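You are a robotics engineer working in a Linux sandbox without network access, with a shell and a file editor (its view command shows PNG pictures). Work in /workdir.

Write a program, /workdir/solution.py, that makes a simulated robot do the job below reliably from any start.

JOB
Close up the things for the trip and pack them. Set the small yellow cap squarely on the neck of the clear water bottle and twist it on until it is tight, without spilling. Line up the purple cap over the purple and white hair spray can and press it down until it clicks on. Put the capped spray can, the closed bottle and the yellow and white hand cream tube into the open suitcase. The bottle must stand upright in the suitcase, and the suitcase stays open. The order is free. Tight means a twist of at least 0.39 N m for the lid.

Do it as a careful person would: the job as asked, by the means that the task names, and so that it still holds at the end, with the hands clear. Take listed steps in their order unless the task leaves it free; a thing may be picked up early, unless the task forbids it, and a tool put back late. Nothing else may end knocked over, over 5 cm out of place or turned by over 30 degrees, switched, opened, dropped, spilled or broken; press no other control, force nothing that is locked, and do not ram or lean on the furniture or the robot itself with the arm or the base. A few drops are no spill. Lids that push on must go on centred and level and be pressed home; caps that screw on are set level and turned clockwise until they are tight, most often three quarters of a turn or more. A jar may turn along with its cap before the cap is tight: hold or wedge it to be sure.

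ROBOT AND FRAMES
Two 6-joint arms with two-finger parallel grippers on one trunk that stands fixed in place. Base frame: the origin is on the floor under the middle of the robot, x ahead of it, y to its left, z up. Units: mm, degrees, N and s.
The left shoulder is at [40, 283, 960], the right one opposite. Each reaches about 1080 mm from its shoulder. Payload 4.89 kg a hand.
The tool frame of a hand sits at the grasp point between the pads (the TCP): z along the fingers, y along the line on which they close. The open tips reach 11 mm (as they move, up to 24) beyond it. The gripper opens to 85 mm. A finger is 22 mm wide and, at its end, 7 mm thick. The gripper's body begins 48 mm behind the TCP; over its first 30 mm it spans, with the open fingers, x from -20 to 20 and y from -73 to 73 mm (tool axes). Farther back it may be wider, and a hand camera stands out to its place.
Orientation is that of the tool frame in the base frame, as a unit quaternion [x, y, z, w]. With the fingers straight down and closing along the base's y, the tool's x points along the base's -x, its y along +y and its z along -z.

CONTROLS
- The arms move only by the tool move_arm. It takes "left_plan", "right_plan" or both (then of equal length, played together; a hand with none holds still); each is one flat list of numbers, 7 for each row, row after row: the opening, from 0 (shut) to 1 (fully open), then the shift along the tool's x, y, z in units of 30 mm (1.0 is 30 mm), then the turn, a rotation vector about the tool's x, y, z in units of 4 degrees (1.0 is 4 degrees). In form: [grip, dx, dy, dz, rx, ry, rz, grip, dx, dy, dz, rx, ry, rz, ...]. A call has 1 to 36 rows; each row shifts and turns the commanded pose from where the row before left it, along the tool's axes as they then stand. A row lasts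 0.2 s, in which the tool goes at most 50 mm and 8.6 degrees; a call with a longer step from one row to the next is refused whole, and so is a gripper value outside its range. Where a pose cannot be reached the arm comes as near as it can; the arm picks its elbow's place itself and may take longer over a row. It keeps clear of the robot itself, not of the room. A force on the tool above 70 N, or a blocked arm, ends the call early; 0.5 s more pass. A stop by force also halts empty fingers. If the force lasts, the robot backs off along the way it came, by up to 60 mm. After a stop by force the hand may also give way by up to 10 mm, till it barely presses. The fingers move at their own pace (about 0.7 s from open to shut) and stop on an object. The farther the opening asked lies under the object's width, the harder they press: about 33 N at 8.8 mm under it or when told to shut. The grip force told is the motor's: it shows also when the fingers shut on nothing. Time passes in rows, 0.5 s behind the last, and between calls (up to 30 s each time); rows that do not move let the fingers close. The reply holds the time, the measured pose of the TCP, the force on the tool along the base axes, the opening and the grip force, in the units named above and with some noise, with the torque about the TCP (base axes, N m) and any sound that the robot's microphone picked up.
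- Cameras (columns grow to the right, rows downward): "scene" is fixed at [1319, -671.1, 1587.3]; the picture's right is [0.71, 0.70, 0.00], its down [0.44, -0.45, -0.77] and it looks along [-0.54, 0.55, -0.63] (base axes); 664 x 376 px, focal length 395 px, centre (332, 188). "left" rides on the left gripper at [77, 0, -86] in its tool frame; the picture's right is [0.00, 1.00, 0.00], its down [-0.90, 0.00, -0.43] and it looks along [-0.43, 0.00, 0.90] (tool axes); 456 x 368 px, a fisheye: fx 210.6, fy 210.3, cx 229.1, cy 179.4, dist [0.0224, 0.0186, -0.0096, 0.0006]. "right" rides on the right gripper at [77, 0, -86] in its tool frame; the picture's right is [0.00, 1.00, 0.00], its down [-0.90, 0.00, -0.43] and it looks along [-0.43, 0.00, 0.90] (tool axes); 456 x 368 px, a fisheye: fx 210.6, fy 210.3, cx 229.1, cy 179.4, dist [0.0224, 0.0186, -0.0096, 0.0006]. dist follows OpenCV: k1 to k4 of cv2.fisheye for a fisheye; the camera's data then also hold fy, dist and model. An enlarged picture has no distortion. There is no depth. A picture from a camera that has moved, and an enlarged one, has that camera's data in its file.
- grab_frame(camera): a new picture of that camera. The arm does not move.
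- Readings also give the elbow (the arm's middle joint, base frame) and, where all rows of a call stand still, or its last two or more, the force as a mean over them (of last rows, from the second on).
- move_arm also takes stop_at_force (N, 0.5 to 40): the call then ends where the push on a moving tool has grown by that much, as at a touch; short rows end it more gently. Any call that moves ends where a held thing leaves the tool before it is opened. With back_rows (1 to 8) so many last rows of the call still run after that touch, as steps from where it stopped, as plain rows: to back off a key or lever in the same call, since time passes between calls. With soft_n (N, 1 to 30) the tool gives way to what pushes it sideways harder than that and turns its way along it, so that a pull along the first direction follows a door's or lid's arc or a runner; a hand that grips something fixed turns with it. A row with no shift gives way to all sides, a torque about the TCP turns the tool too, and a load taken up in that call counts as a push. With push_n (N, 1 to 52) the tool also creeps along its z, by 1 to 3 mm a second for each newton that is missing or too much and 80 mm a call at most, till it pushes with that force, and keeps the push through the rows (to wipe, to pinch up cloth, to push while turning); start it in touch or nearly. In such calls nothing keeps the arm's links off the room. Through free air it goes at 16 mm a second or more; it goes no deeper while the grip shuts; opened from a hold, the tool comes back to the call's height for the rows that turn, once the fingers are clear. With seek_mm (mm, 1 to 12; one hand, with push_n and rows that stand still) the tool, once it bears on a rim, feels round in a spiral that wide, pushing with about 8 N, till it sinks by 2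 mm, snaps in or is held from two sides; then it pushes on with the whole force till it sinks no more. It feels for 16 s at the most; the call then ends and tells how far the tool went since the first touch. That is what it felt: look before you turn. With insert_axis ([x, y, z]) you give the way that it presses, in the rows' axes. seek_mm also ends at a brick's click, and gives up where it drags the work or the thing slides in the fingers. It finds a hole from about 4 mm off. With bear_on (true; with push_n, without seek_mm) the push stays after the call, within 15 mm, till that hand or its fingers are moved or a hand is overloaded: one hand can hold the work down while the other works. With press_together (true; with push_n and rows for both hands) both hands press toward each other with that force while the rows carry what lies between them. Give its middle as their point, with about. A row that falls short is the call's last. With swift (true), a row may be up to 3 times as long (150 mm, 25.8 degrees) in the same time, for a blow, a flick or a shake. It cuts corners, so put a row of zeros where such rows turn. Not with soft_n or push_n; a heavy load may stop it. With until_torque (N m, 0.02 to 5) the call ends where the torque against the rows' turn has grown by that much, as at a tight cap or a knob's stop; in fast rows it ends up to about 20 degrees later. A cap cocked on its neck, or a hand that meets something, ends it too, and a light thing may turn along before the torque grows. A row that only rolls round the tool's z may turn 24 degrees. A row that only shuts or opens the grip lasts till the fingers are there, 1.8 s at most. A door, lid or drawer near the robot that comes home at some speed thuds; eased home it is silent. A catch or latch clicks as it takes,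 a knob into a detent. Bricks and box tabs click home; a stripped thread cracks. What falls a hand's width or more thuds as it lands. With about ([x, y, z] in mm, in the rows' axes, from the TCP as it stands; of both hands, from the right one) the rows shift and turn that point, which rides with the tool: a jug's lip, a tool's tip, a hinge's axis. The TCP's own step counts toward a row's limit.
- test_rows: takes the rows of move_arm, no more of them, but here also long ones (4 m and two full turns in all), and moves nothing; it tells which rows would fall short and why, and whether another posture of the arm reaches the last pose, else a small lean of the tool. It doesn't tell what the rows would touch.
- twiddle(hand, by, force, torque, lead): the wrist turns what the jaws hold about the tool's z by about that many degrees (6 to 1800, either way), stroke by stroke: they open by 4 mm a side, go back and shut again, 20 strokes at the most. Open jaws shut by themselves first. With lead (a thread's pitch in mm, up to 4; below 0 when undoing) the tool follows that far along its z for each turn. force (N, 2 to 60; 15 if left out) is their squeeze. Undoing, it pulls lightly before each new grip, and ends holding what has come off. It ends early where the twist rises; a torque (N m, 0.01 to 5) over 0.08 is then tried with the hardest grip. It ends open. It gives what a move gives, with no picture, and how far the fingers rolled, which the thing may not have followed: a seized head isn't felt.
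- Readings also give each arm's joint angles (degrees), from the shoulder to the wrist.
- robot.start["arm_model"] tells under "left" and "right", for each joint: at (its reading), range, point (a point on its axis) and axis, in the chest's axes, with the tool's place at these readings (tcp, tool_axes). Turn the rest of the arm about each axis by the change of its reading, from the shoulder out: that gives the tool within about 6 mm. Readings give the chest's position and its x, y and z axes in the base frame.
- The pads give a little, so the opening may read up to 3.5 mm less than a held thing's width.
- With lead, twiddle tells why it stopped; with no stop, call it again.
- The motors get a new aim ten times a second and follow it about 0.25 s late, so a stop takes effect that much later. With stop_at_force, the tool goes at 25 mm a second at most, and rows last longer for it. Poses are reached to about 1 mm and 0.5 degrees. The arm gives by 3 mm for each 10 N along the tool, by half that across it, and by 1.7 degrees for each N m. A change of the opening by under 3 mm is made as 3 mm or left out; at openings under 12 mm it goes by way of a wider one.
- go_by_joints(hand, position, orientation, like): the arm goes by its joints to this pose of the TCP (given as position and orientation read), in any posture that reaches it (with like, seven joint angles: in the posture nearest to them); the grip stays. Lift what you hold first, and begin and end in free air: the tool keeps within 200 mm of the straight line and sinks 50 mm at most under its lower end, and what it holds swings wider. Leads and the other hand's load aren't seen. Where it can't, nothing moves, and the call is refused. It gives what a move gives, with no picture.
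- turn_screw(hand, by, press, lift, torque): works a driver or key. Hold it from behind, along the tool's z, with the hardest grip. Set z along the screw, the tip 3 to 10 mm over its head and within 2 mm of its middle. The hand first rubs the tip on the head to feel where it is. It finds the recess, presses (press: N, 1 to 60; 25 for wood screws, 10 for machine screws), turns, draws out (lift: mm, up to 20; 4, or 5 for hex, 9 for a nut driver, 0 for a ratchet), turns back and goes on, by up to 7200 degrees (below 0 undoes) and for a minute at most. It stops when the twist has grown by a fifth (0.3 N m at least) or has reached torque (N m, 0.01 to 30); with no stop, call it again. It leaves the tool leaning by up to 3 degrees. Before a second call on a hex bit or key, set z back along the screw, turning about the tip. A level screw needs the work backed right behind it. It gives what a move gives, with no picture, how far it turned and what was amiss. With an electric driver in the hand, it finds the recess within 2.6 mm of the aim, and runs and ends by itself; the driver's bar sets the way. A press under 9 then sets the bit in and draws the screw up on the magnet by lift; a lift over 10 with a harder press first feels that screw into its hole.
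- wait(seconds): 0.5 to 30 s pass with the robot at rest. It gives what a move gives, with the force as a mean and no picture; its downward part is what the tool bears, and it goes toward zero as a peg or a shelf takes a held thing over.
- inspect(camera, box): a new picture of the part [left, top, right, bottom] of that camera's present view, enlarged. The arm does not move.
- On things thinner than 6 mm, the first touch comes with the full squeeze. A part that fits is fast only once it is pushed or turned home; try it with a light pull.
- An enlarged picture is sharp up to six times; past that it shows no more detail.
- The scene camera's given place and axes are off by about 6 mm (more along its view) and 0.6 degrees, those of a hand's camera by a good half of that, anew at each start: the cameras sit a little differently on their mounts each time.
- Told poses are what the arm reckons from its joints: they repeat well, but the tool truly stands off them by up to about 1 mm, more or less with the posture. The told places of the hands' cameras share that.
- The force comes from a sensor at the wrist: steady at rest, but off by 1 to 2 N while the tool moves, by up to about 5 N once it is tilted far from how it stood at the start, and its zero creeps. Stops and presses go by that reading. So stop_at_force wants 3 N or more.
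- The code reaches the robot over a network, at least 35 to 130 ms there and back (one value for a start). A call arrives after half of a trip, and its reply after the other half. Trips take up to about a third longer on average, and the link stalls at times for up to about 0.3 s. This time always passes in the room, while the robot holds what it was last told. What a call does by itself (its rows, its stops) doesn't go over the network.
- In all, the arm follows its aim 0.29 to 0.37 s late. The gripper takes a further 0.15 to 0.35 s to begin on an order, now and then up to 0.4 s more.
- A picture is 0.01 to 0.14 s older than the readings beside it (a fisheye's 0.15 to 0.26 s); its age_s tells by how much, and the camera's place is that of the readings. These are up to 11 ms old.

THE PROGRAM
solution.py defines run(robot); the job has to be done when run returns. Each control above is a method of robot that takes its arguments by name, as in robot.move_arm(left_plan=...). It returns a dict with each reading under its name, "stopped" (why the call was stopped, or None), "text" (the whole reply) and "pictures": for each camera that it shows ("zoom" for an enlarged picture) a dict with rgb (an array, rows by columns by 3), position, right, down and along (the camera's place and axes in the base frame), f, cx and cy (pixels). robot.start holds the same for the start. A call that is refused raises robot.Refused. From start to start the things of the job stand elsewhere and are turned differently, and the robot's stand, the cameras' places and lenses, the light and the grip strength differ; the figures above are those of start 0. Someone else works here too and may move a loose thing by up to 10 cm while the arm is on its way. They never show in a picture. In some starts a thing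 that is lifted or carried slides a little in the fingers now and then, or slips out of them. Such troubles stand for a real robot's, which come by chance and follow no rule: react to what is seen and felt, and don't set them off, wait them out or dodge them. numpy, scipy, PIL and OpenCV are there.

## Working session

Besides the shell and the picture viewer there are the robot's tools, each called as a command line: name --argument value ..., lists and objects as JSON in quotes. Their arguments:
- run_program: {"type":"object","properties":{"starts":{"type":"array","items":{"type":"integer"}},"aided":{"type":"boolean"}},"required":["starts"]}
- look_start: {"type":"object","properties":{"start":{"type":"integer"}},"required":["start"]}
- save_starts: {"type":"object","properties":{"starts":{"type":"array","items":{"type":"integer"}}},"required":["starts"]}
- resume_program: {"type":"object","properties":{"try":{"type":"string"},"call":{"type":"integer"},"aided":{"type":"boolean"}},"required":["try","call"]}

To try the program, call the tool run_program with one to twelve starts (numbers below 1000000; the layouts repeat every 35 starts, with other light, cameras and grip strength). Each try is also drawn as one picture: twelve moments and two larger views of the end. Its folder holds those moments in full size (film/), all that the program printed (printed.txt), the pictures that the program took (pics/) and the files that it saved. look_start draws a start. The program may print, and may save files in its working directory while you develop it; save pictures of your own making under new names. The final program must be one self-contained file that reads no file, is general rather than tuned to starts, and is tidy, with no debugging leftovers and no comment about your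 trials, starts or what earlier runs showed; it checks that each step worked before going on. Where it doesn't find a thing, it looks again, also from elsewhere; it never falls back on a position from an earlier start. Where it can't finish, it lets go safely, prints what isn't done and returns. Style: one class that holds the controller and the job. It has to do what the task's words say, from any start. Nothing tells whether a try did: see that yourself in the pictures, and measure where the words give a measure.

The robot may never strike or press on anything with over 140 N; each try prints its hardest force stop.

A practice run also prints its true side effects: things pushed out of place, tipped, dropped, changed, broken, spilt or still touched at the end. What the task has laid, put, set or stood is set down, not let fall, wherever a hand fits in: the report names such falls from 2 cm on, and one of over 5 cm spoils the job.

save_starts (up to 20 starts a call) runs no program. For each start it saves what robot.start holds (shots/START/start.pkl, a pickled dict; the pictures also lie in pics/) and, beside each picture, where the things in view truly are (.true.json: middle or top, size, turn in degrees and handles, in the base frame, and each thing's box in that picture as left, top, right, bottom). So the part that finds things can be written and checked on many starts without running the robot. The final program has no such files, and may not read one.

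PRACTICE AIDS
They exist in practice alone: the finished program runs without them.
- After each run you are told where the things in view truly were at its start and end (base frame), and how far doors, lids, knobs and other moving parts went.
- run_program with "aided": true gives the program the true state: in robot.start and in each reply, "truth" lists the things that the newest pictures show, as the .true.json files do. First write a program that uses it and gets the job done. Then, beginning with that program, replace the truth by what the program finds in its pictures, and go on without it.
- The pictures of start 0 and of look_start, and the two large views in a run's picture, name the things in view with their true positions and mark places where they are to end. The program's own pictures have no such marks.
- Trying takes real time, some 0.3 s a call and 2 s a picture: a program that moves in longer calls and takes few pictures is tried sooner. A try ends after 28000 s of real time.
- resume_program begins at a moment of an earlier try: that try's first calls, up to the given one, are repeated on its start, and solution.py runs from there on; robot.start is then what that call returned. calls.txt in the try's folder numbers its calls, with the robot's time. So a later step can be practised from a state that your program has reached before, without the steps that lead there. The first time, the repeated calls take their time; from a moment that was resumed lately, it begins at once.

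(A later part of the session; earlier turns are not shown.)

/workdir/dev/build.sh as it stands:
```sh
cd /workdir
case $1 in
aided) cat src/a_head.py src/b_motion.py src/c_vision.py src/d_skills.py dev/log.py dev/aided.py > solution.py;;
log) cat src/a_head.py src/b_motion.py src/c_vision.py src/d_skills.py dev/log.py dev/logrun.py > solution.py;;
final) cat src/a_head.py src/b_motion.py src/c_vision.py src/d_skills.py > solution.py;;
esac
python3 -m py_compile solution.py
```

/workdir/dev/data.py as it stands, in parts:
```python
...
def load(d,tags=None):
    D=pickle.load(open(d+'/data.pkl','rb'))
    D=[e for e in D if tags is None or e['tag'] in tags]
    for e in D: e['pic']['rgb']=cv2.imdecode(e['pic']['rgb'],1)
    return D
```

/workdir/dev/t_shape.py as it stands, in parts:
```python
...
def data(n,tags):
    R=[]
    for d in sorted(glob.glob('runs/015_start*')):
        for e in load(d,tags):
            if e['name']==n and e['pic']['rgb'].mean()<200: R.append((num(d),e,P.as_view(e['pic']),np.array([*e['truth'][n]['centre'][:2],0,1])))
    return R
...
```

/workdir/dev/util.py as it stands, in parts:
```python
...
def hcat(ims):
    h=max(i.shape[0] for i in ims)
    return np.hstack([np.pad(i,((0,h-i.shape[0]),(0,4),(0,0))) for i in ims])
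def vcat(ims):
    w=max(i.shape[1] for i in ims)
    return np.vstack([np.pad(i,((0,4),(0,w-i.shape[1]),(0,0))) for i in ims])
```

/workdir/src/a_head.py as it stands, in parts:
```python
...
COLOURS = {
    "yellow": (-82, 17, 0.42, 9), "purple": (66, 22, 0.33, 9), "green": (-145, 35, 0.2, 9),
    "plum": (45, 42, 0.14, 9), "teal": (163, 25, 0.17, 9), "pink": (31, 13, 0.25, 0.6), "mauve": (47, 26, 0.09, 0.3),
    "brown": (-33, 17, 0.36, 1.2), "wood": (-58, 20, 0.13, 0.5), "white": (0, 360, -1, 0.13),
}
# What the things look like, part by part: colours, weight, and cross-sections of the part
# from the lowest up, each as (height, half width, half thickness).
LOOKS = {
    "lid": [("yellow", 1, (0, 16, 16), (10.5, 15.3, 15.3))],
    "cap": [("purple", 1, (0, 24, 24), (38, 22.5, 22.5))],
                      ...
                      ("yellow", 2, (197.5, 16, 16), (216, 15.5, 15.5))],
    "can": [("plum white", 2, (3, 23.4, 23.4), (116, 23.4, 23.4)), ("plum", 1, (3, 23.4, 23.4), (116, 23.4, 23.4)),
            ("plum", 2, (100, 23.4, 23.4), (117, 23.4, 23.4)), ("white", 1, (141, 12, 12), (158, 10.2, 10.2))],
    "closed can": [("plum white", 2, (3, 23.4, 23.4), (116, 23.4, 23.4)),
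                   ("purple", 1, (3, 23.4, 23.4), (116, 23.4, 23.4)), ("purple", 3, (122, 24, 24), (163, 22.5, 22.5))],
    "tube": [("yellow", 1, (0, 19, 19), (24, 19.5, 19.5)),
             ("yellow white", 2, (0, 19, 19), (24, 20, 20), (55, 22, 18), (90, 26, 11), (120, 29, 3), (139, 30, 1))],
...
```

```bash
cd /workdir && cat dev/t_var.py dev/vis.py dev/show.py dev/fake.py dev/sum.sh
```

```text
from vis import *
S=[]
for d in sorted(glob.glob('runs/01[56]_start*')):
    P=packer();L=layout(num(d));P.case=Record(centre=np.array([*L['case'][:2],780.]),yaw=L['case'][2])
    P.things={n:Record(name=n,foot=np.array([*L[n][:2],780.]),axis=UP,yaw=L[n][2]) for n in('cap','tube','bottle')}
    for name,rods in FIXTURES.items():
        o,a=P.frames(np.array([[*L[name],1.]]));P.rods+=[(*(o[0]+np.insert(e,1,0,1)@a[0]),r) for _,*e,r in rods]
    S.append((P,L,load(d,('survey',))))
def test(n,look):
    R=[]
    for P,L,D in S:
        V=[P.as_view(e['pic']) for e in D if np.median(e['pic']['rgb'].min(-1))<=235]
        G=P.whole_table(14);G=G[P.gap_to_room(G+12*UP,n)>12];G=G[np.linalg.norm(G[:,:2]-L[n][:2],axis=1)>60]
        p,f=P.locate(V,look,G,9);q,t=P.locate(V,look,P.around(np.array([*L[n][:2],0]),14,14),9)
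        R.append((t,f,np.linalg.norm(q[:2]-L[n][:2])))
    R=np.array(R);print('  true',(R[:,0]*100).astype(int),'\n  false',(R[:,1]*100).astype(int),'err',R[:,2].astype(int),flush=True)
if __name__=='__main__':
  COLOURS['plum2']=(42,40,0.2,1.0);COLOURS['pale']=(0,360,-1,0.17);COLOURS['plum3']=(55,33,0.17,1.2);COLOURS['violet']=(62,24,0.24,1.3)
  body=((3,23.4,23.4),(116,23.4,23.4));band=((100,23.4,23.4),(117,23.4,23.4));top=((124,20,20),(143,15,15),(158,10,10));btn=((141,12,12),(158,10.2,10.2))
  V_=[LOOKS['can'],
     [("plum3 white",2,*body),("plum3",1,*body),("plum3",2,*band),("white",1,*btn)],
     [("plum3 pale",2,*body),("violet",2,*body),("violet",2,*band),("white",1,*btn)],
     [("plum3 pale",3,(3,23.4,23.4),(116,23.4,23.4),(143,16,16),(158,10,10)),("violet",2,*body),("violet",2,*band)]]
  for i,v in list(enumerate(V_))[int(sys.argv[1])::2]:
    LOOKS['x']=v;print(i);test('can','x')
import sys,time;sys.path.insert(0,'dev');from data import *;from util import hcat,vcat
src=''.join(open(f'src/{n}.py').read() for n in ['a_head','b_motion','c_vision','d_skills'])
exec(compile(src,'sol','exec'))
class Stub:
    class Refused(Exception):pass
    start=pickle.load(open('shots/0/start.pkl','rb'))
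def packer(): return Packer(Stub())
NOM={(1038,-189):(1050,-200),(1035,-261):(1050,-250),(1024,-178):(1050,-200),(995,-280):(1050,-250)}
def layout(n):
    import json
    T={}
    for c in ['scene','left','right']:
        for t in json.load(open(f'shots/{n%35}/pics/000_{c}.true.json'))['things']: T.setdefault(t['name'],t)
    c=T['weekend case']['top'][:2];o=np.array(NOM.get(tuple(int(v) for v in c),c),float)
    L={'case':(*c,T['weekend case']['yaw']),'lid':(*(o+(-360,-30)),0),'cap':(*(o+(-340,230)),0),'iron':(*(o+(80,365)),0),'wash bag':(*(o+(-300,-280)),90),'mister':(*(o+(-80,-400)),100)}
    for k,n in(('bottle','water bottle'),('can','hair spray can'),('tube','hand cream tube')):L[k]=(*T[n]['centre'][:2],T[n]['yaw'])
    return {k:np.array(v,float) for k,v in L.items()}
def num(d): return int(d.split('start')[1])
from vis import *
d=sys.argv[1];tags=sys.argv[2].split(',');cols=int(sys.argv[3]);sc=float(sys.argv[4])
D=load(d,tags)
if len(sys.argv)>5: D=D[eval('slice(%s)'%sys.argv[5])]
ims=[]
for e in D:
    im=cv2.resize(e['pic']['rgb'][::-1,::-1,::-1].copy(),None,fx=sc,fy=sc,interpolation=cv2.INTER_AREA)
    cv2.putText(im,f"{e['tag']} {e['name']} {e['hand'][0]}",(2,12),0,0.45,(0,0,255));ims.append(im)
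cv2.imwrite('view/a.png',vcat([hcat(ims[i:i+cols]) for i in range(0,len(ims),cols)]))
# offline planner test with a kinematic fake robot
import sys,json,pickle,time,numpy as np
src=''.join(open(f'src/{n}.py').read() for n in ['a_head','b_motion','c_vision','d_skills'])
exec(compile(src,'sol','exec'))
def layout(s):
    T={}
    for c in ['scene','left','right']:
        for t in json.load(open(f'shots/{s}/pics/000_{c}.true.json'))['things']: T.setdefault(t['name'],t)
    c=np.array(T['weekend case']['top'][:2]);o=np.round(c/50)*50
    if s%35==4:o=np.array([1050,-250])
    if s%35==7:o=np.array([1050,-200])
    if s%35==18:o=np.array([1000,-200])
    th=lambda n,xy,yaw=0,axis=UP,z=780:Record(name=n,foot=np.array([*xy[:2],z],float),axis=np.array(axis,float),yaw=yaw)
    things={'bottle':th('bottle',T['water bottle']['centre']),'can':th('can',T['hair spray can']['centre']),'tube':th('tube',T['hand cream tube']['centre'],T['hand cream tube']['yaw']),
      'lid':th('lid',o+(-360,-30)),'cap':th('cap',o+(-340,230)),'wash bag':th('wash bag',o+(-300,-392),0,(0,1,0),828),'iron':th('iron',o+(-125,330),0,(1,0,0),825)}
    return things,Record(centre=np.array([*c,780.]),yaw=T['weekend case']['yaw']),o
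class Fake:
    class Refused(Exception):pass
    def __init__(s,n):
        s.start=pickle.load(open(f'shots/{n}/start.pkl','rb'));s.r={k:v for k,v in s.start.items() if k!='pictures'};s.t=0
    def move_arm(s,**k):
        h='left' if 'left_plan' in k else 'right';rows=np.reshape(k[h+'_plan'],(-1,7))
        p=np.array(s.r[h+'_position']);R=Rotation.from_quat(s.r[h+'_orientation'])
        for r in rows:
            assert np.linalg.norm(r[1:4])*30<=50 and (np.linalg.norm(r[4:])*4<=8.6 or (np.linalg.norm(r[4:6])<1e-9 and abs(r[6])*4<=24)),r
            p=p+R.apply(r[1:4]*30);R=R*Rotation.from_rotvec(r[4:]*4,degrees=True)
        s.t+=len(rows)*.2+.5
        s.r=dict(s.r);s.r[h+'_position']=p;s.r[h+'_orientation']=R.as_quat();s.r['stopped']=None;s.r['text']=''
        return s.r
class Off(Packer):
    def survey(s):
        s.things,s.case,o=layout(s.n);g=grid(np.arange(o[0]-390,o[0]-100,35),np.arange(o[1]-200,o[1]+700,35),[780.]);s.bare_table=g[(g[:,0]<o[0]-230)|(g[:,1]<o[1]+420)]
        for h in SIDE:s.rest(h)
    def review(s):pass
    def sight(s,h,t):return 0
    def pinpoint(s,h,t,p):s.move(h,p)
    def sight_top(s,h,t):pass
    def clasp(s,h,g):s.opening[h]=0;s.load[h]=s.as_load(g);s.load[h].origin=s.pose[h]
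    def check_hold(s,h):pass
    def holds(s,h):return True
    def lower(s,h,d,force=4,pace=2):
        s.move(h,shifted(s.pose[h],-UP*(12.5 if d==20 else d-15 if d in(45,19) else 40 if d>40 else 0)));return Record(stopped='x',text='')
    def screw_down(s,w):s.log.append(f'SCREW{w}');return 0,0
    def press_home(s,h):s.log.append('CAP'+h[0]);return True
    def carry_out(s,p):
        s.log.append(f"{p.grasp.name}:{p.hand[0]}{p.grasp.height:.0f}/{p.grasp.tilt} h{p.pick[3]:.0f}>{p.place[3]:.0f}@{p.place[0]:.0f},{p.place[1]:.0f}");super().carry_out(p)
if __name__=='__main__':
    import builtins
    for n in map(int,sys.argv[1:]):
        r=Fake(n);p=Off(r);p.n=n;p.log=[];t=time.time()
        def print(*a):
            if a[0].startswith(('could','not done')):p.log.append('!!'+' '.join(map(str,a)))
        p.run();builtins.print(n,f'cpu{time.time()-t:.0f} sim{r.t:.0f}',' | '.join(p.log),flush=True)
# usage: sum.sh RUN  -> short summary of each start of a run
cd /workdir
for d in runs/$1_start*; do echo "=== $d"; grep -v "^    #\|^      TRUTH" $d/printed.txt | cut -c1-170; grep -h "heard\|stopped in" $d/printed.txt | grep -v "torque grew" | sed 's/p=\[.*q7=[-0-9.]*//' | cut -c1-170; done
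```

```bash
cd /workdir && python3 - <<'E'
p='src/a_head.py';s=open(p).read()
s=s.replace('''    "yellow": (-82, 17, 0.42, 9), "purple": (66, 22, 0.33, 9), "green": (-145, 35, 0.2, 9),
    "plum": (45, 42, 0.14, 9), "teal": (163, 25, 0.17, 9), "pink": (31, 13, 0.25, 0.6), "mauve": (47, 26, 0.09, 0.3),
    "brown": (-33, 17, 0.36, 1.2), "wood": (-58, 20, 0.13, 0.5), "white": (0, 360, -1, 0.13),
''','''    "yellow": (-82, 17, 0.42, 9), "purple": (66, 22, 0.33, 9), "violet": (62, 24, 0.24, 1.3),
    "plum": (55, 33, 0.17, 1.2), "mauve": (47, 26, 0.09, 0.3), "pink": (31, 13, 0.25, 0.6),
    "green": (-145, 35, 0.2, 9), "teal": (163, 25, 0.17, 9), "brown": (-33, 17, 0.36, 1.2),
    "wood": (-58, 20, 0.13, 0.5), "white": (0, 360, -1, 0.13), "pale": (0, 360, -1, 0.17),
''')
s=s.replace('''    "can": [("plum white", 2, (3, 23.4, 23.4), (116, 23.4, 23.4)), ("plum", 1, (3, 23.4, 23.4), (116, 23.4, 23.4)),
            ("plum", 2, (100, 23.4, 23.4), (117, 23.4, 23.4)), ("white", 1, (141, 12, 12), (158, 10.2, 10.2))],
    "closed can": [("plum white", 2, (3, 23.4, 23.4), (116, 23.4, 23.4)),
                   ("purple", 1, (3, 23.4, 23.4), (116, 23.4, 23.4)), ("purple", 3, (122, 24, 24), (163, 22.5, 22.5))],
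''','''    "can": [("plum pale", 2, *CAN_BODY), ("violet", 2, *CAN_BODY),
            ("violet", 2, (100, 23.4, 23.4), (117, 23.4, 23.4)), ("white", 1, (141, 12, 12), (158, 10.2, 10.2))],
    "closed can": [("plum pale", 2, *CAN_BODY), ("violet", 1, *CAN_BODY),
                   ("purple", 3, (122, 24, 24), (163, 22.5, 22.5))],
''')
s=s.replace('''LOOKS = {
''','''CAN_BODY = (3, 23.4, 23.4), (116, 23.4, 23.4)
LOOKS = {
''')
open(p,'w').write(s)
E
bash dev/build.sh log
```

```text
(no output)
```

run_program --starts '[0,1,2,3]' --aided true

```text
start 0: the program ran to its end; ended at 684 s after 473 calls; force stops 0; side effects: none; picture: runs/019_start0/film.png
truly, at the start (base frame, mm): water bottle middle [717.0, -141.0, 886.0], turned 151.0 degrees; hair spray can middle [696.0, 76.0, 857.0], turned -143.0 degrees; weekend case top [1100.0, -250.0, 786.0], turned 0.0 degrees; hand cream tube middle [755.0, 448.0, 850.0], turned -97.0 degrees; hair spray button middle [696.0, 76.0, 931.0], slid to -0.0 (shut 0.0, open 3.0); lid middle [740.0, -280.0, 786.0], turned 0.0 degrees
truly, at the end (base frame, mm): water bottle middle [1049.0, -398.0, 892.0], turned 140.0 degrees; hair spray can middle [1019.0, -248.0, 863.0], turned -166.0 degrees; weekend case top [1100.0, -250.0, 786.0], turned 0.0 degrees; hand cream tube middle [1021.0, -97.0, 856.0], turned 21.0 degrees
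truly, parts that move: hair spray button slides from 0 (shut) to 3 (open) mm: -0 at the start, -0 to -0 on the way, -0 at the end; left hasp turns from 0 (shut) to 100 (open) degrees: 100 at the start, 100 to 100 on the way, 100 at the end; right hasp turns from 0 (shut) to 100 (open) degrees: 100 at the start, 100 to 100 on the way, 100 at the end; right table drawer slides from 0 (shut) to 340 (open) mm: -0 at the start, -0 to -0 on the way, -0 at the end; case lid turns from 0 (shut) to 102 (open) degrees: 102 at the start, 102 to 102 on the way, 102 at the end; iron heat dial turns from 0 (shut) to 270 (open) degrees: 0 at the start, 0 to 0 on the way, 0 at the end; water mister trigger turns from 0 (shut) to 20 (open) degrees: -0 at the start, -0 to -0 on the way, -0 at the end; desk fan vanes turns from 0 (shut) to 180 (open) degrees: 0 at the start, 0 to 0 on the way, 0 at the end
 way to go on
next: move the tube to a better place
could not move the tube to a better place: the tube is not where it was
next: move the tube to a better place
could not move the tube to a better place: the tube is not where it was
next: move the tube to a better place
could not move the tube to a better place: the tube is not where it was
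next: move the tube to a better place
could not move the tube to a better place: the tube is not where it was
next: move the tube to a better place
could not move the tube to a better place: the tube is not where it was
next: move the tube to a better place
could not move the tube to a better place: the tube is not where it was
next: move the tube to a better place
could not move the tube to a better place: the tube is not where it was
next: move the tube to a better place
could not move the tube to a better place: the tube is not where it was
next: move the tube to a better place
could not move the tube to a better place: the tube is not where it was
next: move the tube to a better place
could not move the tube to a better place: the tube is not where it was
next: move the tube to a better place
could not move the tube to a better place: the tube is not where it was
next: move the tube to a better place
could not move the tube to a better place: the tube is not where it was
next: move the tube to a better place
could not move the tube to a better place: the tube is not where it was
next: move the tube to a better place
could not move the tube to a better place: the tube is not where it was
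next: move the tube to a better place
could not move the tube to a better place: the tube is not where it was
next: move the tube to a better place
could not move the tube to a better place: the tube is not where it was
next: move the tube to a better place
could not move the tube to a better place: the tube is not where it was
next: move the tube to a better place
could not move the tube to a better place: the tube is not where it was
next: move the tube to a better place
could not move the tube to a better place: the tube is not where it was
next: move the tube to a better place
could not move the tube to a better place: the tube is not where it was
next: move the tube to a better place
could not move the tube to a better place: the jaws missed the tube
could not plan the next step: found no way to go on
could not plan the next step: found no way to go on
could not plan the next step: found no way to go on
not done: pack the tube

start 1: the program ran to its end; ended at 410 s after 242 calls; force stops 0; side effects: none; picture: runs/019_start1/film.png
truly, at the start (base frame, mm): water bottle middle [671.0, -195.0, 886.0], turned 88.0 degrees; hair spray can middle [692.0, 244.0, 857.0], turned 71.0 degrees; weekend case top [1050.0, -250.0, 786.0], turned 0.0 degrees; hand cream tube middle [757.0, 340.0, 850.0], turned -140.0 degrees; hair spray button middle [692.0, 244.0, 931.0], slid to -0.0 (shut 0.0, open 3.0); lid middle [690.0, -280.0, 786.0], turned 0.0 degrees; lid middle [710.0, -20.0, 801.0], turned 0.0 degrees
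truly, at the end (base frame, mm): water bottle middle [1038.0, -402.0, 892.0], turned 76.0 degrees; hair spray can middle [692.0, 245.0, 857.0], turned 71.0 degrees; weekend case top [1050.0, -250.0, 786.0], turned 0.0 degrees; hand cream tube middle [757.0, 340.0, 850.0], turned -140.0 degrees; hair spray button middle [692.0, 245.0, 931.0], slid to -0.0 (shut 0.0, open 3.0)
truly, parts that move: hair spray button slides from 0 (shut) to 3 (open) mm: -0 at the start, -0 to -0 on the way, -0 at the end; left hasp turns from 0 (shut) to 100 (open) degrees: 100 at the start, 100 to 100 on the way, 100 at the end; right hasp turns from 0 (shut) to 100 (open) degrees: 100 at the start, 100 to 100 on the way, 100 at the end; right table drawer slides from 0 (shut) to 340 (open) mm: -0 at the start, -0 to -0 on the way, -0 at the end; water mister trigger turns from 0 (shut) to 20 (open) degrees: -0 at the start, -0 to -0 on the way, -0 at the end; case lid turns from 0 (shut) to 102 (open) degrees: 102 at the start, 102 to 102 on the way, 102 at the end; desk fan vanes turns from 0 (shut) to 180 (open) degrees: 0 at the start, 0 to 0 on the way, 0 at the end; iron heat dial turns from 0 (shut) to 270 (open) degrees: 0 at the start, 0 to 0 on the way, 0 at the end
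next: pack the tube
could not pack the tube: the jaws missed the tube
next: screw the lid on the bottle
the lid is tight with a twist of 0.63 N m
next: pack the bottle
next: pack the tube
could not pack the tube: the tube is not where it was
next: pack the tube
could not pack the tube: the tube is not where it was
next: pack the tube
could not pack the tube: the tube is not where it was
next: pack the tube
could not pack the tube: the tube is not where it was
next: move the cap to a better place
could not plan the next step: found no way to go on
next: move the cap out of the way
next: move the cap to a better place
could not plan the next step: found no way to go on
could not plan the next step: found no way to go on
could not plan the next step: found no way to go on
not done: close the can, pack the can, pack the tube

start 2: the program ran to its end; ended at 322 s after 205 calls; force stops 0; side effects: none; picture: runs/019_start2/film.png
truly, at the start (base frame, mm): water bottle middle [772.0, -223.0, 886.0], turned -51.0 degrees; hair spray can middle [637.0, -26.0, 857.0], turned -60.0 degrees; weekend case top [1050.0, -200.0, 786.0], turned 0.0 degrees; hand cream tube middle [665.0, 378.0, 850.0], turned -69.0 degrees; hair spray button middle [637.0, -26.0, 931.0], slid to -0.0 (shut 0.0, open 3.0)
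truly, at the end (base frame, mm): water bottle middle [1048.0, -349.0, 892.0], turned -52.0 degrees; hair spray can middle [961.0, -281.0, 863.0], turned -71.0 degrees; weekend case top [1050.0, -200.0, 786.0], turned 0.0 degrees; hand cream tube middle [1040.0, -204.0, 856.0], turned -126.0 degrees
truly, parts that move: hair spray button slides from 0 (shut) to 3 (open) mm: -0 at the start, -0 to -0 on the way, -0 at the end; left hasp turns from 0 (shut) to 100 (open) degrees: 100 at the start, 100 to 100 on the way, 100 at the end; right hasp turns from 0 (shut) to 100 (open) degrees: 100 at the start, 100 to 100 on the way, 100 at the end; case lid turns from 0 (shut) to 102 (open) degrees: 102 at the start, 102 to 102 on the way, 102 at the end; iron heat dial turns from 0 (shut) to 270 (open) degrees: 0 at the start, 0 to 0 on the way, 0 at the end; water mister trigger turns from 0 (shut) to 20 (open) degrees: -0 at the start, -0 to -0 on the way, -0 at the end; right table drawer slides from 0 (shut) to 340 (open) mm: -0 at the start, -0 to -0 on the way, -0 at the end; desk fan vanes turns from 0 (shut) to 180 (open) degrees: 0 at the start, 0 to 0 on the way, 0 at the end
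next: pack the tube
next: put the cap on the can
next: pack the can
next: move the lid to a better place
next: screw the lid on the bottle
the lid is tight with a twist of 0.58 N m
next: pack the bottle
could not plan the next step: found no way to go on
could not plan the next step: found no way to go on
could not plan the next step: found no way to go on
could not plan the next step: found no way to go on
not done: pack the bottle

start 3: the program ran to its end; ended at 976 s after 608 calls; force stops 0; side effects: hair spray was dropped, not set down; hair spray can was let fall 12 cm into its place; picture: runs/019_start3/film.png
truly, at the start (base frame, mm): water bottle middle [701.0, -104.0, 886.0], turned -124.0 degrees; hair spray can middle [908.0, 111.0, 857.0], turned 51.0 degrees; weekend case top [1100.0, -250.0, 786.0], turned 0.0 degrees; hand cream tube middle [744.0, 479.0, 850.0], turned -165.0 degrees
truly, at the end (base frame, mm): water bottle middle [998.0, -411.0, 892.0], turned -135.0 degrees; hair spray can middle [1012.0, -251.0, 810.0], turned -88.0 degrees; weekend case top [1078.0, -255.0, 786.0], turned 2.0 degrees; hand cream tube middle [979.0, -102.0, 856.0], turned -128.0 degrees
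truly, parts that move: left hasp turns from 0 (shut) to 100 (open) degrees: 100 at the start, 100 to 100 on the way, 100 at the end; hair spray button slides from 0 (shut) to 3 (open) mm: -0 at the start, -0 to -0 on the way, -0 at the end; right hasp turns from 0 (shut) to 100 (open) degrees: 100 at the start, 100 to 100 on the way, 100 at the end; right table drawer slides from 0 (shut) to 340 (open) mm: -0 at the start, -0 to -0 on the way, -0 at the end; water mister trigger turns from 0 (shut) to 20 (open) degrees: -0 at the start, -0 to -0 on the way, -0 at the end; case lid turns from 0 (shut) to 102 (open) degrees: 102 at the start, 102 to 102 on the way, 102 at the end; desk fan vanes turns from 0 (shut) to 180 (open) degrees: 0 at the start, 0 to 0 on the way, 0 at the end; middle table drawer slides from 0 (shut) to 340 (open) mm: 0 at the start, 0 to 0 on the way, 0 at the end
next: screw the lid on the bottle
the lid is tight with a twist of 0.59 N m
next: pack the bottle
next: move the tube to a better place
next: pack the tube
could not pack the tube: the tube is not where it was
next: move the can to a better place
next: put the cap on the can
next: pack the can
could not pack the can: the can is not where it was
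next: move the tube to a better place
could not move the tube to a better place: the jaws missed the tube
next: move the tube to a better place
could not move the tube to a better place: the jaws missed the tube
next: move the tube to a better place
could not move the tube to a better place: the tube is not where it was
next: move the tube to a better place
could not move the tube to a better place: the tube is not where it was
next: move the tube to a better place
could not move the tube to a better place: the tube is not where it was
next: move the tube to a better place
could not move the tube to a better place: the tube is not where it was
next: move the tube to a better place
could not move the tube to a better place: the tube is not where it was
next: move the tube to a better place
could not move the tube to a better place: the tube is not where it was
next: move the tube to a better place
could not move the tube to a better place: the tube is not where it was
next: move the tube to a better place
could not move the tube to a better place: the tube is not where it was
next: move the tube to a better place
could not move the tube to a better place: the tube is not where it was
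next: move the tube to a better place
could not move the tube to a better place: the tube is not where it was
next: move the tube to a better place
could not move the tube to a better place: the tube is not where it was
next: move the tube to a better place
could not move the tube to a better place: the tube is not where it was
next: move the tube to a better place
could not move the tube to a better place: the tube is not where it was
next: move the tube to a better place
could not move the tube to a better place: no room to take the tube
could not plan the next step: found no way to go on
could not plan the next step: found no way to go on
could not plan the next step: found no way to go on
could not plan the next step: found no way to go on
not done: pack the tube
```

```bash
cd /workdir; ls runs | tail -8; ls runs/019_start0 | head -20; for s in 0 1; do echo == $s; grep -v "^    #" runs/019_start$s/log.txt | cut -c1-150 | head -75; done
```

```text
015_start24
015_start25
016_start39
016_start4
019_start0
019_start1
019_start2
019_start3
calls.txt
data.pkl
film
film.png
log.txt
pics
printed.txt
solution.py
== 0
  case [1107.3 -250.4  780. ] 0.3 bare 0 shift [array([0., 0., 0.]), array([0., 0., 0.])]
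  find cap v12 s=0.40 at [759. -17. 802.] yaw 0 moved -1.0 
  find tube v12 s=0.37 at [750. 450. 850.] yaw 86 moved -1.0 err=[-5.2  1.9] tilt=0 yaw=-97.0
  find bottle v12 s=0.29 at [ 716. -138.  888.] yaw 0 moved -1.0 err=[-1.2  3.1] tilt=0
  locate iron s=0.25 [1.18606e+03 1.15060e+02 7.50000e-01 1.00000e+00] 
  locate wash bag s=0.31 [ 802.29 -539.08   91.01    1.  ] 
  locate mister s=0.28 [ 1.02639e+03 -6.57750e+02  2.92860e+02  1.00000e+00] 
  find can v12 s=0.28 at [694.  79. 863.] yaw 0 moved -1.0 err=[-2.2  3.1] tilt=0
  find lid v12 s=0.45 at [ 738. -282.  786.] yaw 0 moved -1.0 err=[-2.3 -2.2] tilt=0
  locate cap s=0.46 [761.03 -16.88   0.     1.01] err=[1.  3.1] tilt=0
  locate cap s=0.63 [759.71 -21.6    0.     1.  ] err=[-0.3 -1.6] tilt=0
  locate lid s=0.69 [ 739.23 -278.96    0.      1.04] err=[-0.8  1. ] tilt=0
  locate lid s=0.72 [ 738.48 -281.59    0.      1.04] err=[-1.5 -1.6] tilt=0
  case [1098.7 -250.4  780. ] -0.2 bare 225 shift [array([ 1.5, -1.5,  1.1]), array([-1.6,  0.4,  7. ])]
  find cap v12 s=0.39 at [760. -20. 802.] yaw 0 moved 0.5 err=[0.  0.2] tilt=0
  find tube v12 s=0.39 at [752. 447. 850.] yaw 85 moved 4.0 err=[-2.9 -1.5] tilt=0 yaw=-97.0
  find bottle v12 s=0.29 at [ 716. -140.  888.] yaw 0 moved 2.2 err=[-1.5  1. ] tilt=0
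  find can v12 s=0.28 at [695.  76. 863.] yaw 0 moved 3.2 err=[-1.2  0.1] tilt=0
  find lid v12 s=0.44 at [ 738. -281.  786.] yaw 0 moved 1.4 err=[-1.7 -1.4] tilt=0
  planned in 0.3s
next: put the cap on the can
  find cap v1 s=0.63 at [761. -20. 802.] yaw 0 moved 1.2 err=[1.2 0.2] tilt=0
  find cap v1 s=0.62 at [761. -20. 802.] yaw 0 moved 0.2 err=[1.1 0.3] tilt=0
      TRUTH cap [760.0, -20.0, 846.0] yaw 1.0 tilt 0
      TRUTH cap [720.0, 68.0, 1003.0] yaw -17.0 tilt 0
  locate top of can s=0.41 [695.89  76.94   0.     1.  ] err=[-0.1  0.9] tilt=0
      TRUTH cap [695.0, 76.0, 980.0] yaw -17.0 tilt 0
      TRUTH cap [695.0, 77.0, 964.0] yaw -18.0 tilt 0
      TRUTH cap [695.0, 77.0, 925.0] yaw -18.0 tilt 0
  find can v1 s=0.55 at [695.  78. 863.] yaw 0 moved 1.5 err=[-0.2 -0.1] tilt=0
  find tube v6 s=0.46 at [752. 446. 850.] yaw 86 moved 0.5 err=[-3.4 -1.8] tilt=0 yaw=-97.0
  find bottle v6 s=0.30 at [ 716. -140.  888.] yaw 0 moved 0.2 err=[-1.5  0.8] tilt=0
  find can v6 s=0.49 at [693.  78. 863.] yaw 0 moved 1.3 err=[-1.5 -0.2] tilt=0
  find lid v6 s=0.45 at [ 737. -282.  786.] yaw 0 moved 1.5 err=[-3.2 -1.7] tilt=0
  planned in 0.5s
next: pack the can
  plan right 143 50 [686.  75. 929.  24.  50.] [1009. -250.  935.    0.   50.]
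  find can v1 s=0.40 at [696.  78. 863.] yaw 0 moved 2.0 err=[ 0.5 -0.1] tilt=0
  find can v1 s=0.39 at [696.  78. 863.] yaw 0 moved 0.6 err=[0.9 0.3] tilt=0
      TRUTH can [696.0, 79.0, 887.0] yaw -142.0 tilt 0
      TRUTH hair spray button [696.0, 78.0, 960.0] yaw None tilt None
      TRUTH cap [696.0, 79.0, 954.0] yaw -17.0 tilt 0
      TRUTH can [1017.0, -249.0, 892.0] yaw -166.0 tilt 0
      TRUTH hair spray button [1017.0, -249.0, 966.0] yaw None tilt None
      TRUTH cap [1017.0, -249.0, 960.0] yaw -41.0 tilt 0
      TRUTH can [1018.0, -248.0, 863.0] yaw -166.0 tilt 0
      TRUTH hair spray button [1018.0, -249.0, 937.0] yaw None tilt None
      TRUTH cap [1018.0, -249.0, 930.0] yaw -41.0 tilt 0
  find can v1 s=0.49 at [1018. -248.  869.] yaw 0 moved 2.4 err=[-0.5 -0.3] tilt=0
  find tube v6 s=0.46 at [751. 446. 850.] yaw 86 moved 0.6 err=[-3.6 -2.3] tilt=0 yaw=-97.0
  find bottle v6 s=0.28 at [ 715. -139.  888.] yaw 0 moved 0.9 err=[-1.9  1.6] tilt=0
  find lid v6 s=0.40 at [ 736. -282.  786.] yaw 0 moved 0.9 err=[-3.9 -2.3] tilt=0
  planned in 0.3s
next: screw the lid on the bottle
  find lid v1 s=0.71 at [ 738. -280.  786.] yaw 0 moved 3.3 err=[-1.6  0.1] tilt=0
  find lid v1 s=0.72 at [ 739. -280.  786.] yaw 0 moved 0.5 err=[-1.1 -0.2] tilt=0
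      TRUTH lid [740.0, -279.0, 831.0] yaw 0.0 tilt 1
      TRUTH lid [687.0, -136.0, 1083.0] yaw 172.0 tilt 0
  find bottle v1 s=0.42 at [ 717. -141.  888.] yaw 0 moved 2.8 err=[ 0.1 -0.3] tilt=0
  find bottle v1 s=0.33 at [ 719. -143.  888.] yaw 0 moved 2.7 err=[ 2.4 -1.7] tilt=0
      TRUTH lid [686.0, -136.0, 1044.0] yaw 172.0 tilt 0
  locate top of bottle s=0.53 [ 717.41 -142.7     0.      1.  ] err=[-1.6 -0.7] tilt=0
      TRUTH lid [716.0, -143.0, 1020.0] yaw 173.0 tilt 1
      TRUTH lid [716.0, -142.0, 1006.0] yaw 172.0 tilt 0
      TRUTH lid [716.0, -142.0, 1000.0] yaw 172.0 tilt 0
      TRUTH lid [719.0, -143.0, 993.0] yaw 172.0 tilt 1
      TRUTH lid [720.0, -144.0, 990.0] yaw -82.0 tilt 1
the lid is tight with a twist of 0.59 N m
  find tube v6 s=0.46 at [752. 446. 850.] yaw 85 moved 0.6 err=[-3.1 -2. ] tilt=0 yaw=-97.0
  find bottle v6 s=0.38 at [ 718. -141.  888.] yaw 0 moved 1.5 err=[-0.5  0.8] tilt=0
  planned in 0.2s
next: pack the bottle
  plan right 208 50 [ 711. -143.  994.   12.   50.] [1041. -399. 1000.    0.   50.]
  find bottle v1 s=0.46 at [ 718. -142.  888.] yaw 0 moved 0.7 err=[-0.2  0.2] tilt=0
  find bottle v1 s=0.46 at [ 718. -142.  888.] yaw 0 moved 0.6 err=[-0.4 -0.4] tilt=0
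== 1
  case [1048.4 -249.9  780. ] -0.2 bare 0 shift [array([0., 0., 0.]), array([0., 0., 0.])]
  find cap v12 s=0.47 at [714. -20. 802.] yaw 0 moved -1.0 err=[3.8 0.1] tilt=0
  find tube v12 s=0.22 at [692. 250. 850.] yaw 75 moved -1.0 err=[-65.  -90.4] tilt=0 yaw=-140.0
  find bottle v12 s=0.28 at [ 674. -196.  888.] yaw 0 moved -1.0 err=[ 2.8 -0.7] tilt=0
  locate iron s=0.23 [1.14436e+03 1.21930e+02 2.53000e+00 1.00000e+00] 
  locate wash bag s=0.33 [ 750.84 -522.69   92.      1.  ] 
  locate mister s=0.31 [ 963.9  -632.34  285.87    1.  ] 
  find can v12 s=0.13 at [675. 203. 863.] yaw 0 moved -1.0 err=[-16.5 -41.1] tilt=0
  find can v12 LYING s=0.26 at [720. -39. 804.] yaw 113 moved -1.0 err=[  28.2 -282.7] tilt=0
  find lid v12 s=0.30 at [ 689. -283.  786.] yaw 0 moved -1.0 err=[-0.8 -3.1] tilt=0
  locate cap s=0.48 [709.59 -18.83   0.     1.  ] err=[-0.4  1.2] tilt=0
  locate cap s=0.62 [713.11 -20.1    0.     1.  ] err=[ 3.1 -0.1] tilt=0
  locate lid s=0.61 [ 691.06 -278.58    0.      0.99] err=[1.1 1.4] tilt=0
  locate lid s=0.67 [ 686.8  -280.04    0.      0.99] err=[-3.2 -0. ] tilt=0
  case [1041.3 -251.9  780. ] -1.1 bare 169 shift [array([-0.3, -1.9,  0.5]), array([ 1.5,  2.2, -3.5])]
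  find cap v12 s=0.50 at [711. -19. 802.] yaw 0 moved 1.1 err=[1.  1.4] tilt=0
  find tube v12 s=0.21 at [689. 250. 850.] yaw 78 moved 2.8 err=[-67.7 -90.5] tilt=0 yaw=-140.0
  find bottle v12 s=0.26 at [ 672. -193.  888.] yaw 0 moved 3.3 err=[1.4 2.3] tilt=0
  find can v12 LYING s=0.22 at [718. -37. 804.] yaw 113 moved 2.4 err=[  26.3 -281. ] tilt=0
  find lid v12 s=0.29 at [ 688. -281.  786.] yaw 0 moved 2.5 err=[-2.5 -1.3] tilt=0
  planned in 0.3s
next: pack the tube
  plan right 116 50 [686. 243. 902.  64.  50.] [1062. -179.  908.   24.   50.]
  find tube v1 s=0.33 at [689. 244. 850.] yaw 22 moved 5.4 err=[-68.3 -95.8] tilt=0 yaw=-140.0
  find tube v1 s=0.32 at [689. 246. 850.] yaw 23 moved 1.5 err=[-68.3 -94.3] tilt=0 yaw=-140.0
could not pack the tube: the jaws missed the tube
  find cap v6 s=0.45 at [712. -17. 802.] yaw 0 moved 1.3 err=[1.7 2.5] tilt=0
  find tube v6 s=0.23 at [689. 251. 850.] yaw 77 moved 5.2 err=[-67.8 -89.1] tilt=0 yaw=-140.0
  find bottle v6 s=0.27 at [ 674. -192.  888.] yaw 0 moved 1.2 err=[2.5 2.6] tilt=0
  find can v6 LYING s=0.24 at [721. -34. 804.] yaw 119 moved 12.6 err=[  29.2 -279.4] tilt=0
  find lid v6 s=0.25 at [ 688. -281.  786.] yaw 0 moved 0.5 err=[-2.  -1.3] tilt=0
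  planned in 0.1s
next: screw the lid on the bottle
  find lid v1 s=0.75 at [ 689. -279.  786.] yaw 0 moved 2.8 err=[-1.   1.3] tilt=0
  find lid v1 s=0.68 at [ 690. -279.  786.] yaw 0 moved 0.9 err=[-0.1  1.2] tilt=0
      TRUTH lid [690.0, -279.0, 832.0] yaw 0.0 tilt 1
      TRUTH lid [644.0, -186.0, 1085.0] yaw -156.0 tilt 0
  find bottle v1 s=0.42 at [ 672. -194.  888.] yaw 0 moved 1.9 err=[1.4 1. ] tilt=0
  find bottle v1 s=0.37 at [ 671. -197.  888.] yaw 0 moved 3.6 err=[ 0.4 -2.5] tilt=0
      TRUTH lid [645.0, -186.0, 1044.0] yaw -155.0 tilt 0
  locate top of bottle s=0.52 [ 668.07 -196.5     0.      1.  ] err=[-1.9 -0.5] tilt=0
      TRUTH lid [667.0, -196.0, 1021.0] yaw -156.0 tilt 0
      TRUTH lid [667.0, -196.0, 1005.0] yaw -156.0 tilt 0
      TRUTH lid [668.0, -196.0, 999.0] yaw -156.0 tilt 0
      TRUTH lid [670.0, -196.0, 993.0] yaw -156.0 tilt 0
      TRUTH lid [672.0, -197.0, 990.0] yaw -48.0 tilt 1
the lid is tight with a twist of 0.63 N m
      TRUTH lid [669.0, -196.0, 990.0] yaw -57.0 tilt 0
  find cap v6 s=0.44 at [712. -17. 802.] yaw 0 moved 0.3 err=[1.9 2.7] tilt=0
  find tube v6 s=0.22 at [689. 250. 850.] yaw 77 moved 0.8 err=[-68.3 -89.8] tilt=0 yaw=-140.0
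  find bottle v6 s=0.37 at [ 672. -193.  888.] yaw 0 moved 5.5 err=[3.1 3.3] tilt=0
  find can v6 LYING s=0.23 at [721. -33. 804.] yaw 120 moved 2.4 err=[  29.5 -278.3] tilt=0
  planned in 0.3s
next: pack the bottle
  plan right 208 50 [ 665. -194.  994.   12.   50.] [1032. -401. 1000.   -0.   50.]
  find bottle v1 s=0.47 at [ 669. -194.  888.] yaw 0 moved 3.1 err=[0.1 2.3] tilt=0
  find bottle v1 s=0.47 at [ 670. -193.  888.] yaw 0 moved 1.1 err=[1.  2.8] tilt=0
      TRUTH bottle [669.0, -194.0, 916.0] yaw 89.0 tilt 1
      TRUTH lid [669.0, -193.0, 1019.0] yaw -57.0 tilt 1
      TRUTH bottle [1038.0, -401.0, 923.0] yaw 76.0 tilt 1
      TRUTH lid [1037.0, -401.0, 1026.0] yaw -69.0 tilt 1
      TRUTH bottle [1038.0, -401.0, 893.0] yaw 76.0 tilt 1
      TRUTH lid [1037.0, -401.0, 996.0] yaw -69.0 tilt 1
  find bottle v1 s=0.50 at [1038. -401.  894.] yaw 0 moved 0.8 err=[-0.4  1.4] tilt=0
  find cap v6 s=0.45 at [712. -17. 802.] yaw 0 moved 0.3 err=[1.5 2.7] tilt=0
  find tube v6 s=0.23 at [689. 251. 850.] yaw 77 moved 0.7 err=[-67.9 -89.1] tilt=0 yaw=-140.0
  find bottle v6 s=0.19 at [1042. -401.  894.] yaw 0 moved 4.5 err=[4.1 0.7] tilt=0
  find can v6 LYING s=0.23 at [721. -35. 804.] yaw 118 moved 4.3 err=[  29.  -279.8] tilt=0
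  planned in 0.5s
next: pack the tube
  plan right 116 50 [687. 243. 902.  77.  50.] [1062. -179.  908.   24.   50.]
  find tube v1 s=0.43 at [756. 340. 850.] yaw 38 moved 111.5 err=[-0.9 -0. ] tilt=0 yaw=-140.0
could not pack the tube: the tube is not where it was
  find cap v6 s=0.45 at [712. -17. 802.] yaw 0 moved 0.2 err=[1.5 2.5] tilt=0
  find tube v6 s=0.22 at [689. 251. 850.] yaw 77 moved 0.2 err=[-67.9 -89. ] tilt=0 yaw=-140.0
```

```bash
cd /workdir && for s in 0 2 3; do echo == $s; grep -v "^    #\|TRUTH" runs/019_start$s/log.txt | cut -c1-130 | awk -v s=$s '(s==0&&NR>48&&NR<76)||(s==2&&NR>56&&NR<80)||(s==3&&NR>34&&NR<85)'; done
cat > dev/sd.py <<'E'
# show pictures of a log-build run: sd.py DIR slice cols scale
import sys,pickle,cv2,numpy as np
sys.path.insert(0,'dev');from util import hcat,vcat
D=pickle.load(open(sys.argv[1]+'/data.pkl','rb'))
idx=eval('np.r_[%s]'%sys.argv[2]);cols=int(sys.argv[3]);sc=float(sys.argv[4])
ims=[]
for i in idx:
    e=D[i];im=cv2.resize(cv2.imdecode(e['pic']['rgb'],1)[::-1,::-1,::-1].copy(),None,fx=sc,fy=sc,interpolation=cv2.INTER_AREA)
    cv2.putText(im,f"{i} #{e['n']} {e['hand'][0]}",(2,12),0,0.45,(0,0,255));ims.append(im)
cv2.imwrite('view/a.png',vcat([hcat(ims[i:i+cols]) for i in range(0,len(ims),cols)]))
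E
python3 dev/sd.py runs/019_start1 0:12 3 1
```

```text
== 0
  planned in 0.2s
next: pack the bottle
  plan right 208 50 [ 711. -143.  994.   12.   50.] [1041. -399. 1000.    0.   50.]
  find bottle v1 s=0.46 at [ 718. -142.  888.] yaw 0 moved 0.7 err=[-0.2  0.2] tilt=0
  find bottle v1 s=0.46 at [ 718. -142.  888.] yaw 0 moved 0.6 err=[-0.4 -0.4] tilt=0
  find bottle v1 s=0.49 at [1048. -398.  894.] yaw 0 moved 1.5 err=[-1.1  0.4] tilt=0
  find tube v6 s=0.46 at [751. 446. 850.] yaw 86 moved 0.8 err=[-3.9 -2. ] tilt=0 yaw=-97.0
  find bottle v6 s=0.17 at [1045. -397.  894.] yaw 0 moved 3.4 err=[-4.4  1.1] tilt=0
  planned in 2.3s
next: move the tube to a better place
  plan left 116 50 [752. 454. 902. -94.  50.] [725. 413. 902.  24.  50.]
  find tube v1 s=0.55 at [753. 448. 850.] yaw 81 moved 3.2 err=[-1.6  0.4] tilt=0 yaw=-97.0
  find tube v1 s=0.60 at [755. 449. 850.] yaw 84 moved 1.6 err=[-0.3  1.2] tilt=0 yaw=-97.0
  find tube v1 s=0.54 at [733. 417. 850.] yaw 24 moved 1.3 err=[0.1 0.7] tilt=0 yaw=23.0
  find tube v6 s=0.42 at [729. 415. 850.] yaw 18 moved 4.2 err=[-3.5 -1.4] tilt=0 yaw=23.0
  find bottle v6 s=0.18 at [1046. -397.  894.] yaw 0 moved 1.7 err=[-2.7  0.7] tilt=0
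  planned in 0.5s
next: pack the tube
  plan right 116 60 [722. 410. 901.  32.  60.] [1012. -101.  907.   24.   60.]
  find tube v1 s=0.52 at [733. 417. 850.] yaw 22 moved 4.7 err=[0.5 1.1] tilt=0 yaw=23.0
  find tube v1 s=0.61 at [732. 416. 850.] yaw 23 moved 2.2 err=[-1.4  0. ] tilt=0 yaw=23.0
  find tube v1 s=0.48 at [984. -15. 856.] yaw 87 moved 89.7 err=[-36.6  82.1] tilt=0 yaw=21.0
could not pack the tube: the tube is not where it was
  find tube v6 s=0.08 at [1024.  -95.  856.] yaw 36 moved 4.3 err=[2.5 1.5] tilt=0 yaw=21.0
  find bottle v6 s=0.17 at [1047. -398.  894.] yaw 0 moved 0.9 err=[-2.4 -0.2] tilt=0
  find tube v12 s=0.15 at [1018.  -98.  856.] yaw 28 moved 2.2 err=[-3.5 -0.6] tilt=0 yaw=21.0
  find tube v12 LYING s=0.25 at [922. 386. 801.] yaw 83 moved 427.5 err=[-99.1 482.9] tilt=0 yaw=21.0
== 2
  find lid v1 s=0.66 at [ 676. -228.  786.] yaw 0 moved 0.2 err=[-1.5  0.7] tilt=0
  find lid v1 s=0.71 at [ 676. -229.  786.] yaw 0 moved 0.6 err=[-1.   0.3] tilt=0
  find bottle v1 s=0.39 at [ 772. -222.  888.] yaw 0 moved 3.0 err=[0.4 1.4] tilt=0
  find bottle v1 s=0.37 at [ 772. -226.  888.] yaw 0 moved 4.0 err=[-0.3 -2.6] tilt=0
  locate top of bottle s=0.52 [ 772.34 -224.49    0.      1.  ] err=[ 1.3 -0.5] tilt=0
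the lid is tight with a twist of 0.58 N m
  find bottle v6 s=0.43 at [ 769. -223.  888.] yaw 0 moved 3.6 err=[-1.9  1.1] tilt=0
  planned in 0.4s
next: pack the bottle
  plan right 208 50 [ 762. -223.  994.   -0.   50.] [1038. -350. 1000.    0.   50.]
  find bottle v1 s=0.57 at [ 774. -222.  888.] yaw 0 moved 5.0 err=[3.  1.9] tilt=0
  find bottle v1 s=0.53 at [ 769. -223.  888.] yaw 0 moved 5.0 err=[-1.9  1.3] tilt=0
  find bottle v1 s=0.48 at [1050. -347.  894.] yaw 0 moved 5.6 err=[2.  1.8] tilt=0
  find bottle v6 s=0.11 at [1070. -339.  894.] yaw 0 moved 22.1 err=[22.5 10. ] tilt=0
  find bottle v12 s=0.16 at [1042. -346.  894.] yaw 0 moved 7.8 err=[-5.8  2.9] tilt=0
  find bottle v12 LYING s=0.34 at [ 926. -198.  818.] yaw 0 moved 277.9 err=[-122.   150.6] tilt=0
could not plan the next step: found no way to go on
  find bottle v6 LYING s=0.29 at [ 933. -200.  818.] yaw 0 moved 6.9 err=[-115.2  149.5] tilt=0
could not plan the next step: found no way to go on
  find bottle v6 LYING s=0.28 at [ 933. -199.  818.] yaw 0 moved 0.1 err=[-115.1  149.5] tilt=0
could not plan the next step: found no way to go on
  find bottle v6 LYING s=0.29 at [ 933. -199.  818.] yaw 0 moved 0.4 err=[-115.1  149.9] tilt=0
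could not plan the next step: found no way to go on
== 3
  find bottle v1 s=0.47 at [ 702. -102.  888.] yaw 0 moved 5.4 err=[0.4 1.5] tilt=0
  find bottle v1 s=0.43 at [ 703. -103.  888.] yaw 0 moved 0.7 err=[0.9 1.1] tilt=0
  find bottle v1 s=0.49 at [1014. -402.  894.] yaw 0 moved 2.5 err=[-0.9  0.6] tilt=0
  find cap v6 s=0.49 at [759. -23. 802.] yaw 0 moved 2.4 err=[-1.4 -3.1] tilt=0
  find tube v6 s=0.36 at [749. 477. 850.] yaw 6 moved 0.4 err=[ 5.4 -1.9] tilt=0 yaw=-165.0
  find bottle v6 s=0.13 at [1002. -404.  894.] yaw 0 moved 11.9 err=[-12.7  -1.3] tilt=0
  find can v6 s=0.21 at [907. 107. 863.] yaw 0 moved 0.1 err=[-0.6 -3.8] tilt=0
  find bottle v12 s=0.25 at [1008. -402.  894.] yaw 0 moved 6.4 err=[-7.3  1. ] tilt=0
  find bottle v12 LYING s=0.21 at [779. 529. 812.] yaw 242 moved 1043.8 err=[-236.4  931.6] tilt=0
  planned in 2.8s
next: move the tube to a better place
  plan left 116 50 [742. 476. 902.   6.  50.] [725. 413. 902.  24.  50.]
  find tube v1 s=0.49 at [745. 481. 850.] yaw -3 moved 6.4 err=[0.7 2.4] tilt=0 yaw=-165.0
  find tube v1 s=0.44 at [742. 479. 850.] yaw 0 moved 3.3 err=[-1.7  0.2] tilt=0 yaw=-165.0
  find tube v1 s=0.49 at [732. 418. 850.] yaw 30 moved 1.8 err=[-2.  -0.2] tilt=0 yaw=-149.0
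  find cap v6 s=0.47 at [757. -25. 802.] yaw 0 moved 2.5 err=[-3.3 -4.7] tilt=0
  find tube v6 s=0.36 at [739. 415. 850.] yaw 26 moved 7.1 err=[ 4.6 -2.8] tilt=0 yaw=-149.0
  find can v6 s=0.22 at [906. 106. 863.] yaw 0 moved 1.7 err=[-1.6 -5.1] tilt=0
  find bottle v6 s=0.28 at [1001. -404.  894.] yaw 0 moved 6.8 err=[-13.7  -1.3] tilt=0
  planned in 0.9s
next: pack the tube
  plan right 116 60 [732. 410. 901.  40.  60.] [1003. -103.  907.   24.   60.]
  find tube v1 s=0.51 at [749. 430. 850.] yaw 52 moved 17.8 err=[14.5 12. ] tilt=0 yaw=-149.0
  find tube v1 s=0.57 at [734. 419. 850.] yaw 32 moved 18.4 err=[0.1 0.6] tilt=0 yaw=-149.0
  find tube v1 s=0.52 at [975. -18. 856.] yaw 87 moved 89.7 err=[-39.4  80.3] tilt=0 yaw=-160.0
could not pack the tube: the tube is not where it was
  find cap v6 s=0.49 at [759. -23. 802.] yaw 0 moved 2.6 err=[-1.2 -3.2] tilt=0
  find tube v6 s=0.08 at [1000. -109.  856.] yaw 12 moved 14.3 err=[-14.4 -10.8] tilt=0 yaw=-160.0
  find can v6 s=0.22 at [908. 107. 863.] yaw 0 moved 1.9 err=[-0.2 -3.9] tilt=0
  find bottle v6 s=0.32 at [1006. -404.  894.] yaw 0 moved 5.2 err=[-8.5 -0.5] tilt=0
  find tube v12 s=0.14 at [1011. -102.  856.] yaw 26 moved 1.9 err=[-3.1 -3.7] tilt=0 yaw=-160.0
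  find tube v12 LYING s=0.27 at [924. 378. 801.] yaw 80 moved 421.2 err=[-90.4 476.2] tilt=0 yaw=-160.0
  planned in 0.3s
next: move the can to a better place
  plan left 98 55 [900. 109. 884. -12.  55.] [836.  82. 884. -12.  55.]
  find can v1 s=0.33 at [915. 110. 863.] yaw 0 moved 7.9 err=[ 7.3 -1.3] tilt=0
  find can v1 s=0.33 at [909. 111. 863.] yaw 0 moved 6.3 err=[ 1.1 -0.2] tilt=0
  find can v1 s=0.31 at [844.  80. 863.] yaw 0 moved 0.3 err=[1.2 0.2] tilt=0
  find cap v6 s=0.48 at [758. -22. 802.] yaw 0 moved 1.4 err=[-2.1 -2.1] tilt=0
  find can v6 s=0.25 at [843.  77. 863.] yaw 0 moved 3.1 err=[-0.1 -2.6] tilt=0
  find bottle v6 s=0.24 at [1005. -402.  894.] yaw 0 moved 1.8 err=[-9.8  0.7] tilt=0
  find tube v6 LYING s=0.21 at [924. 384. 801.] yaw 78 moved 6.7 err=[-89.6 482.4] tilt=0 yaw=-160.0
  planned in 0.0s
next: put the cap on the can
  find cap v1 s=0.66 at [760. -20. 802.] yaw 0 moved 3.0 err=[ 0.2 -0. ] tilt=0
  find cap v1 s=0.64 at [760. -20. 802.] yaw 0 moved 0.3 err=[0.2 0.2] tilt=0
  locate top of can s=0.36 [842.47  80.58   0.     1.  ] err=[-0.5  0.6] tilt=0
  find can v1 s=0.48 at [842.  81. 863.] yaw 0 moved 1.0 err=[-0.3 -0.9] tilt=0
  find can v6 s=0.37 at [841.  78. 863.] yaw 0 moved 2.9 err=[-0.9 -3.7] tilt=0
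  find bottle v6 s=0.31 at [1004. -403.  894.] yaw 0 moved 1.7 err=[-11.4   0.3] tilt=0
```

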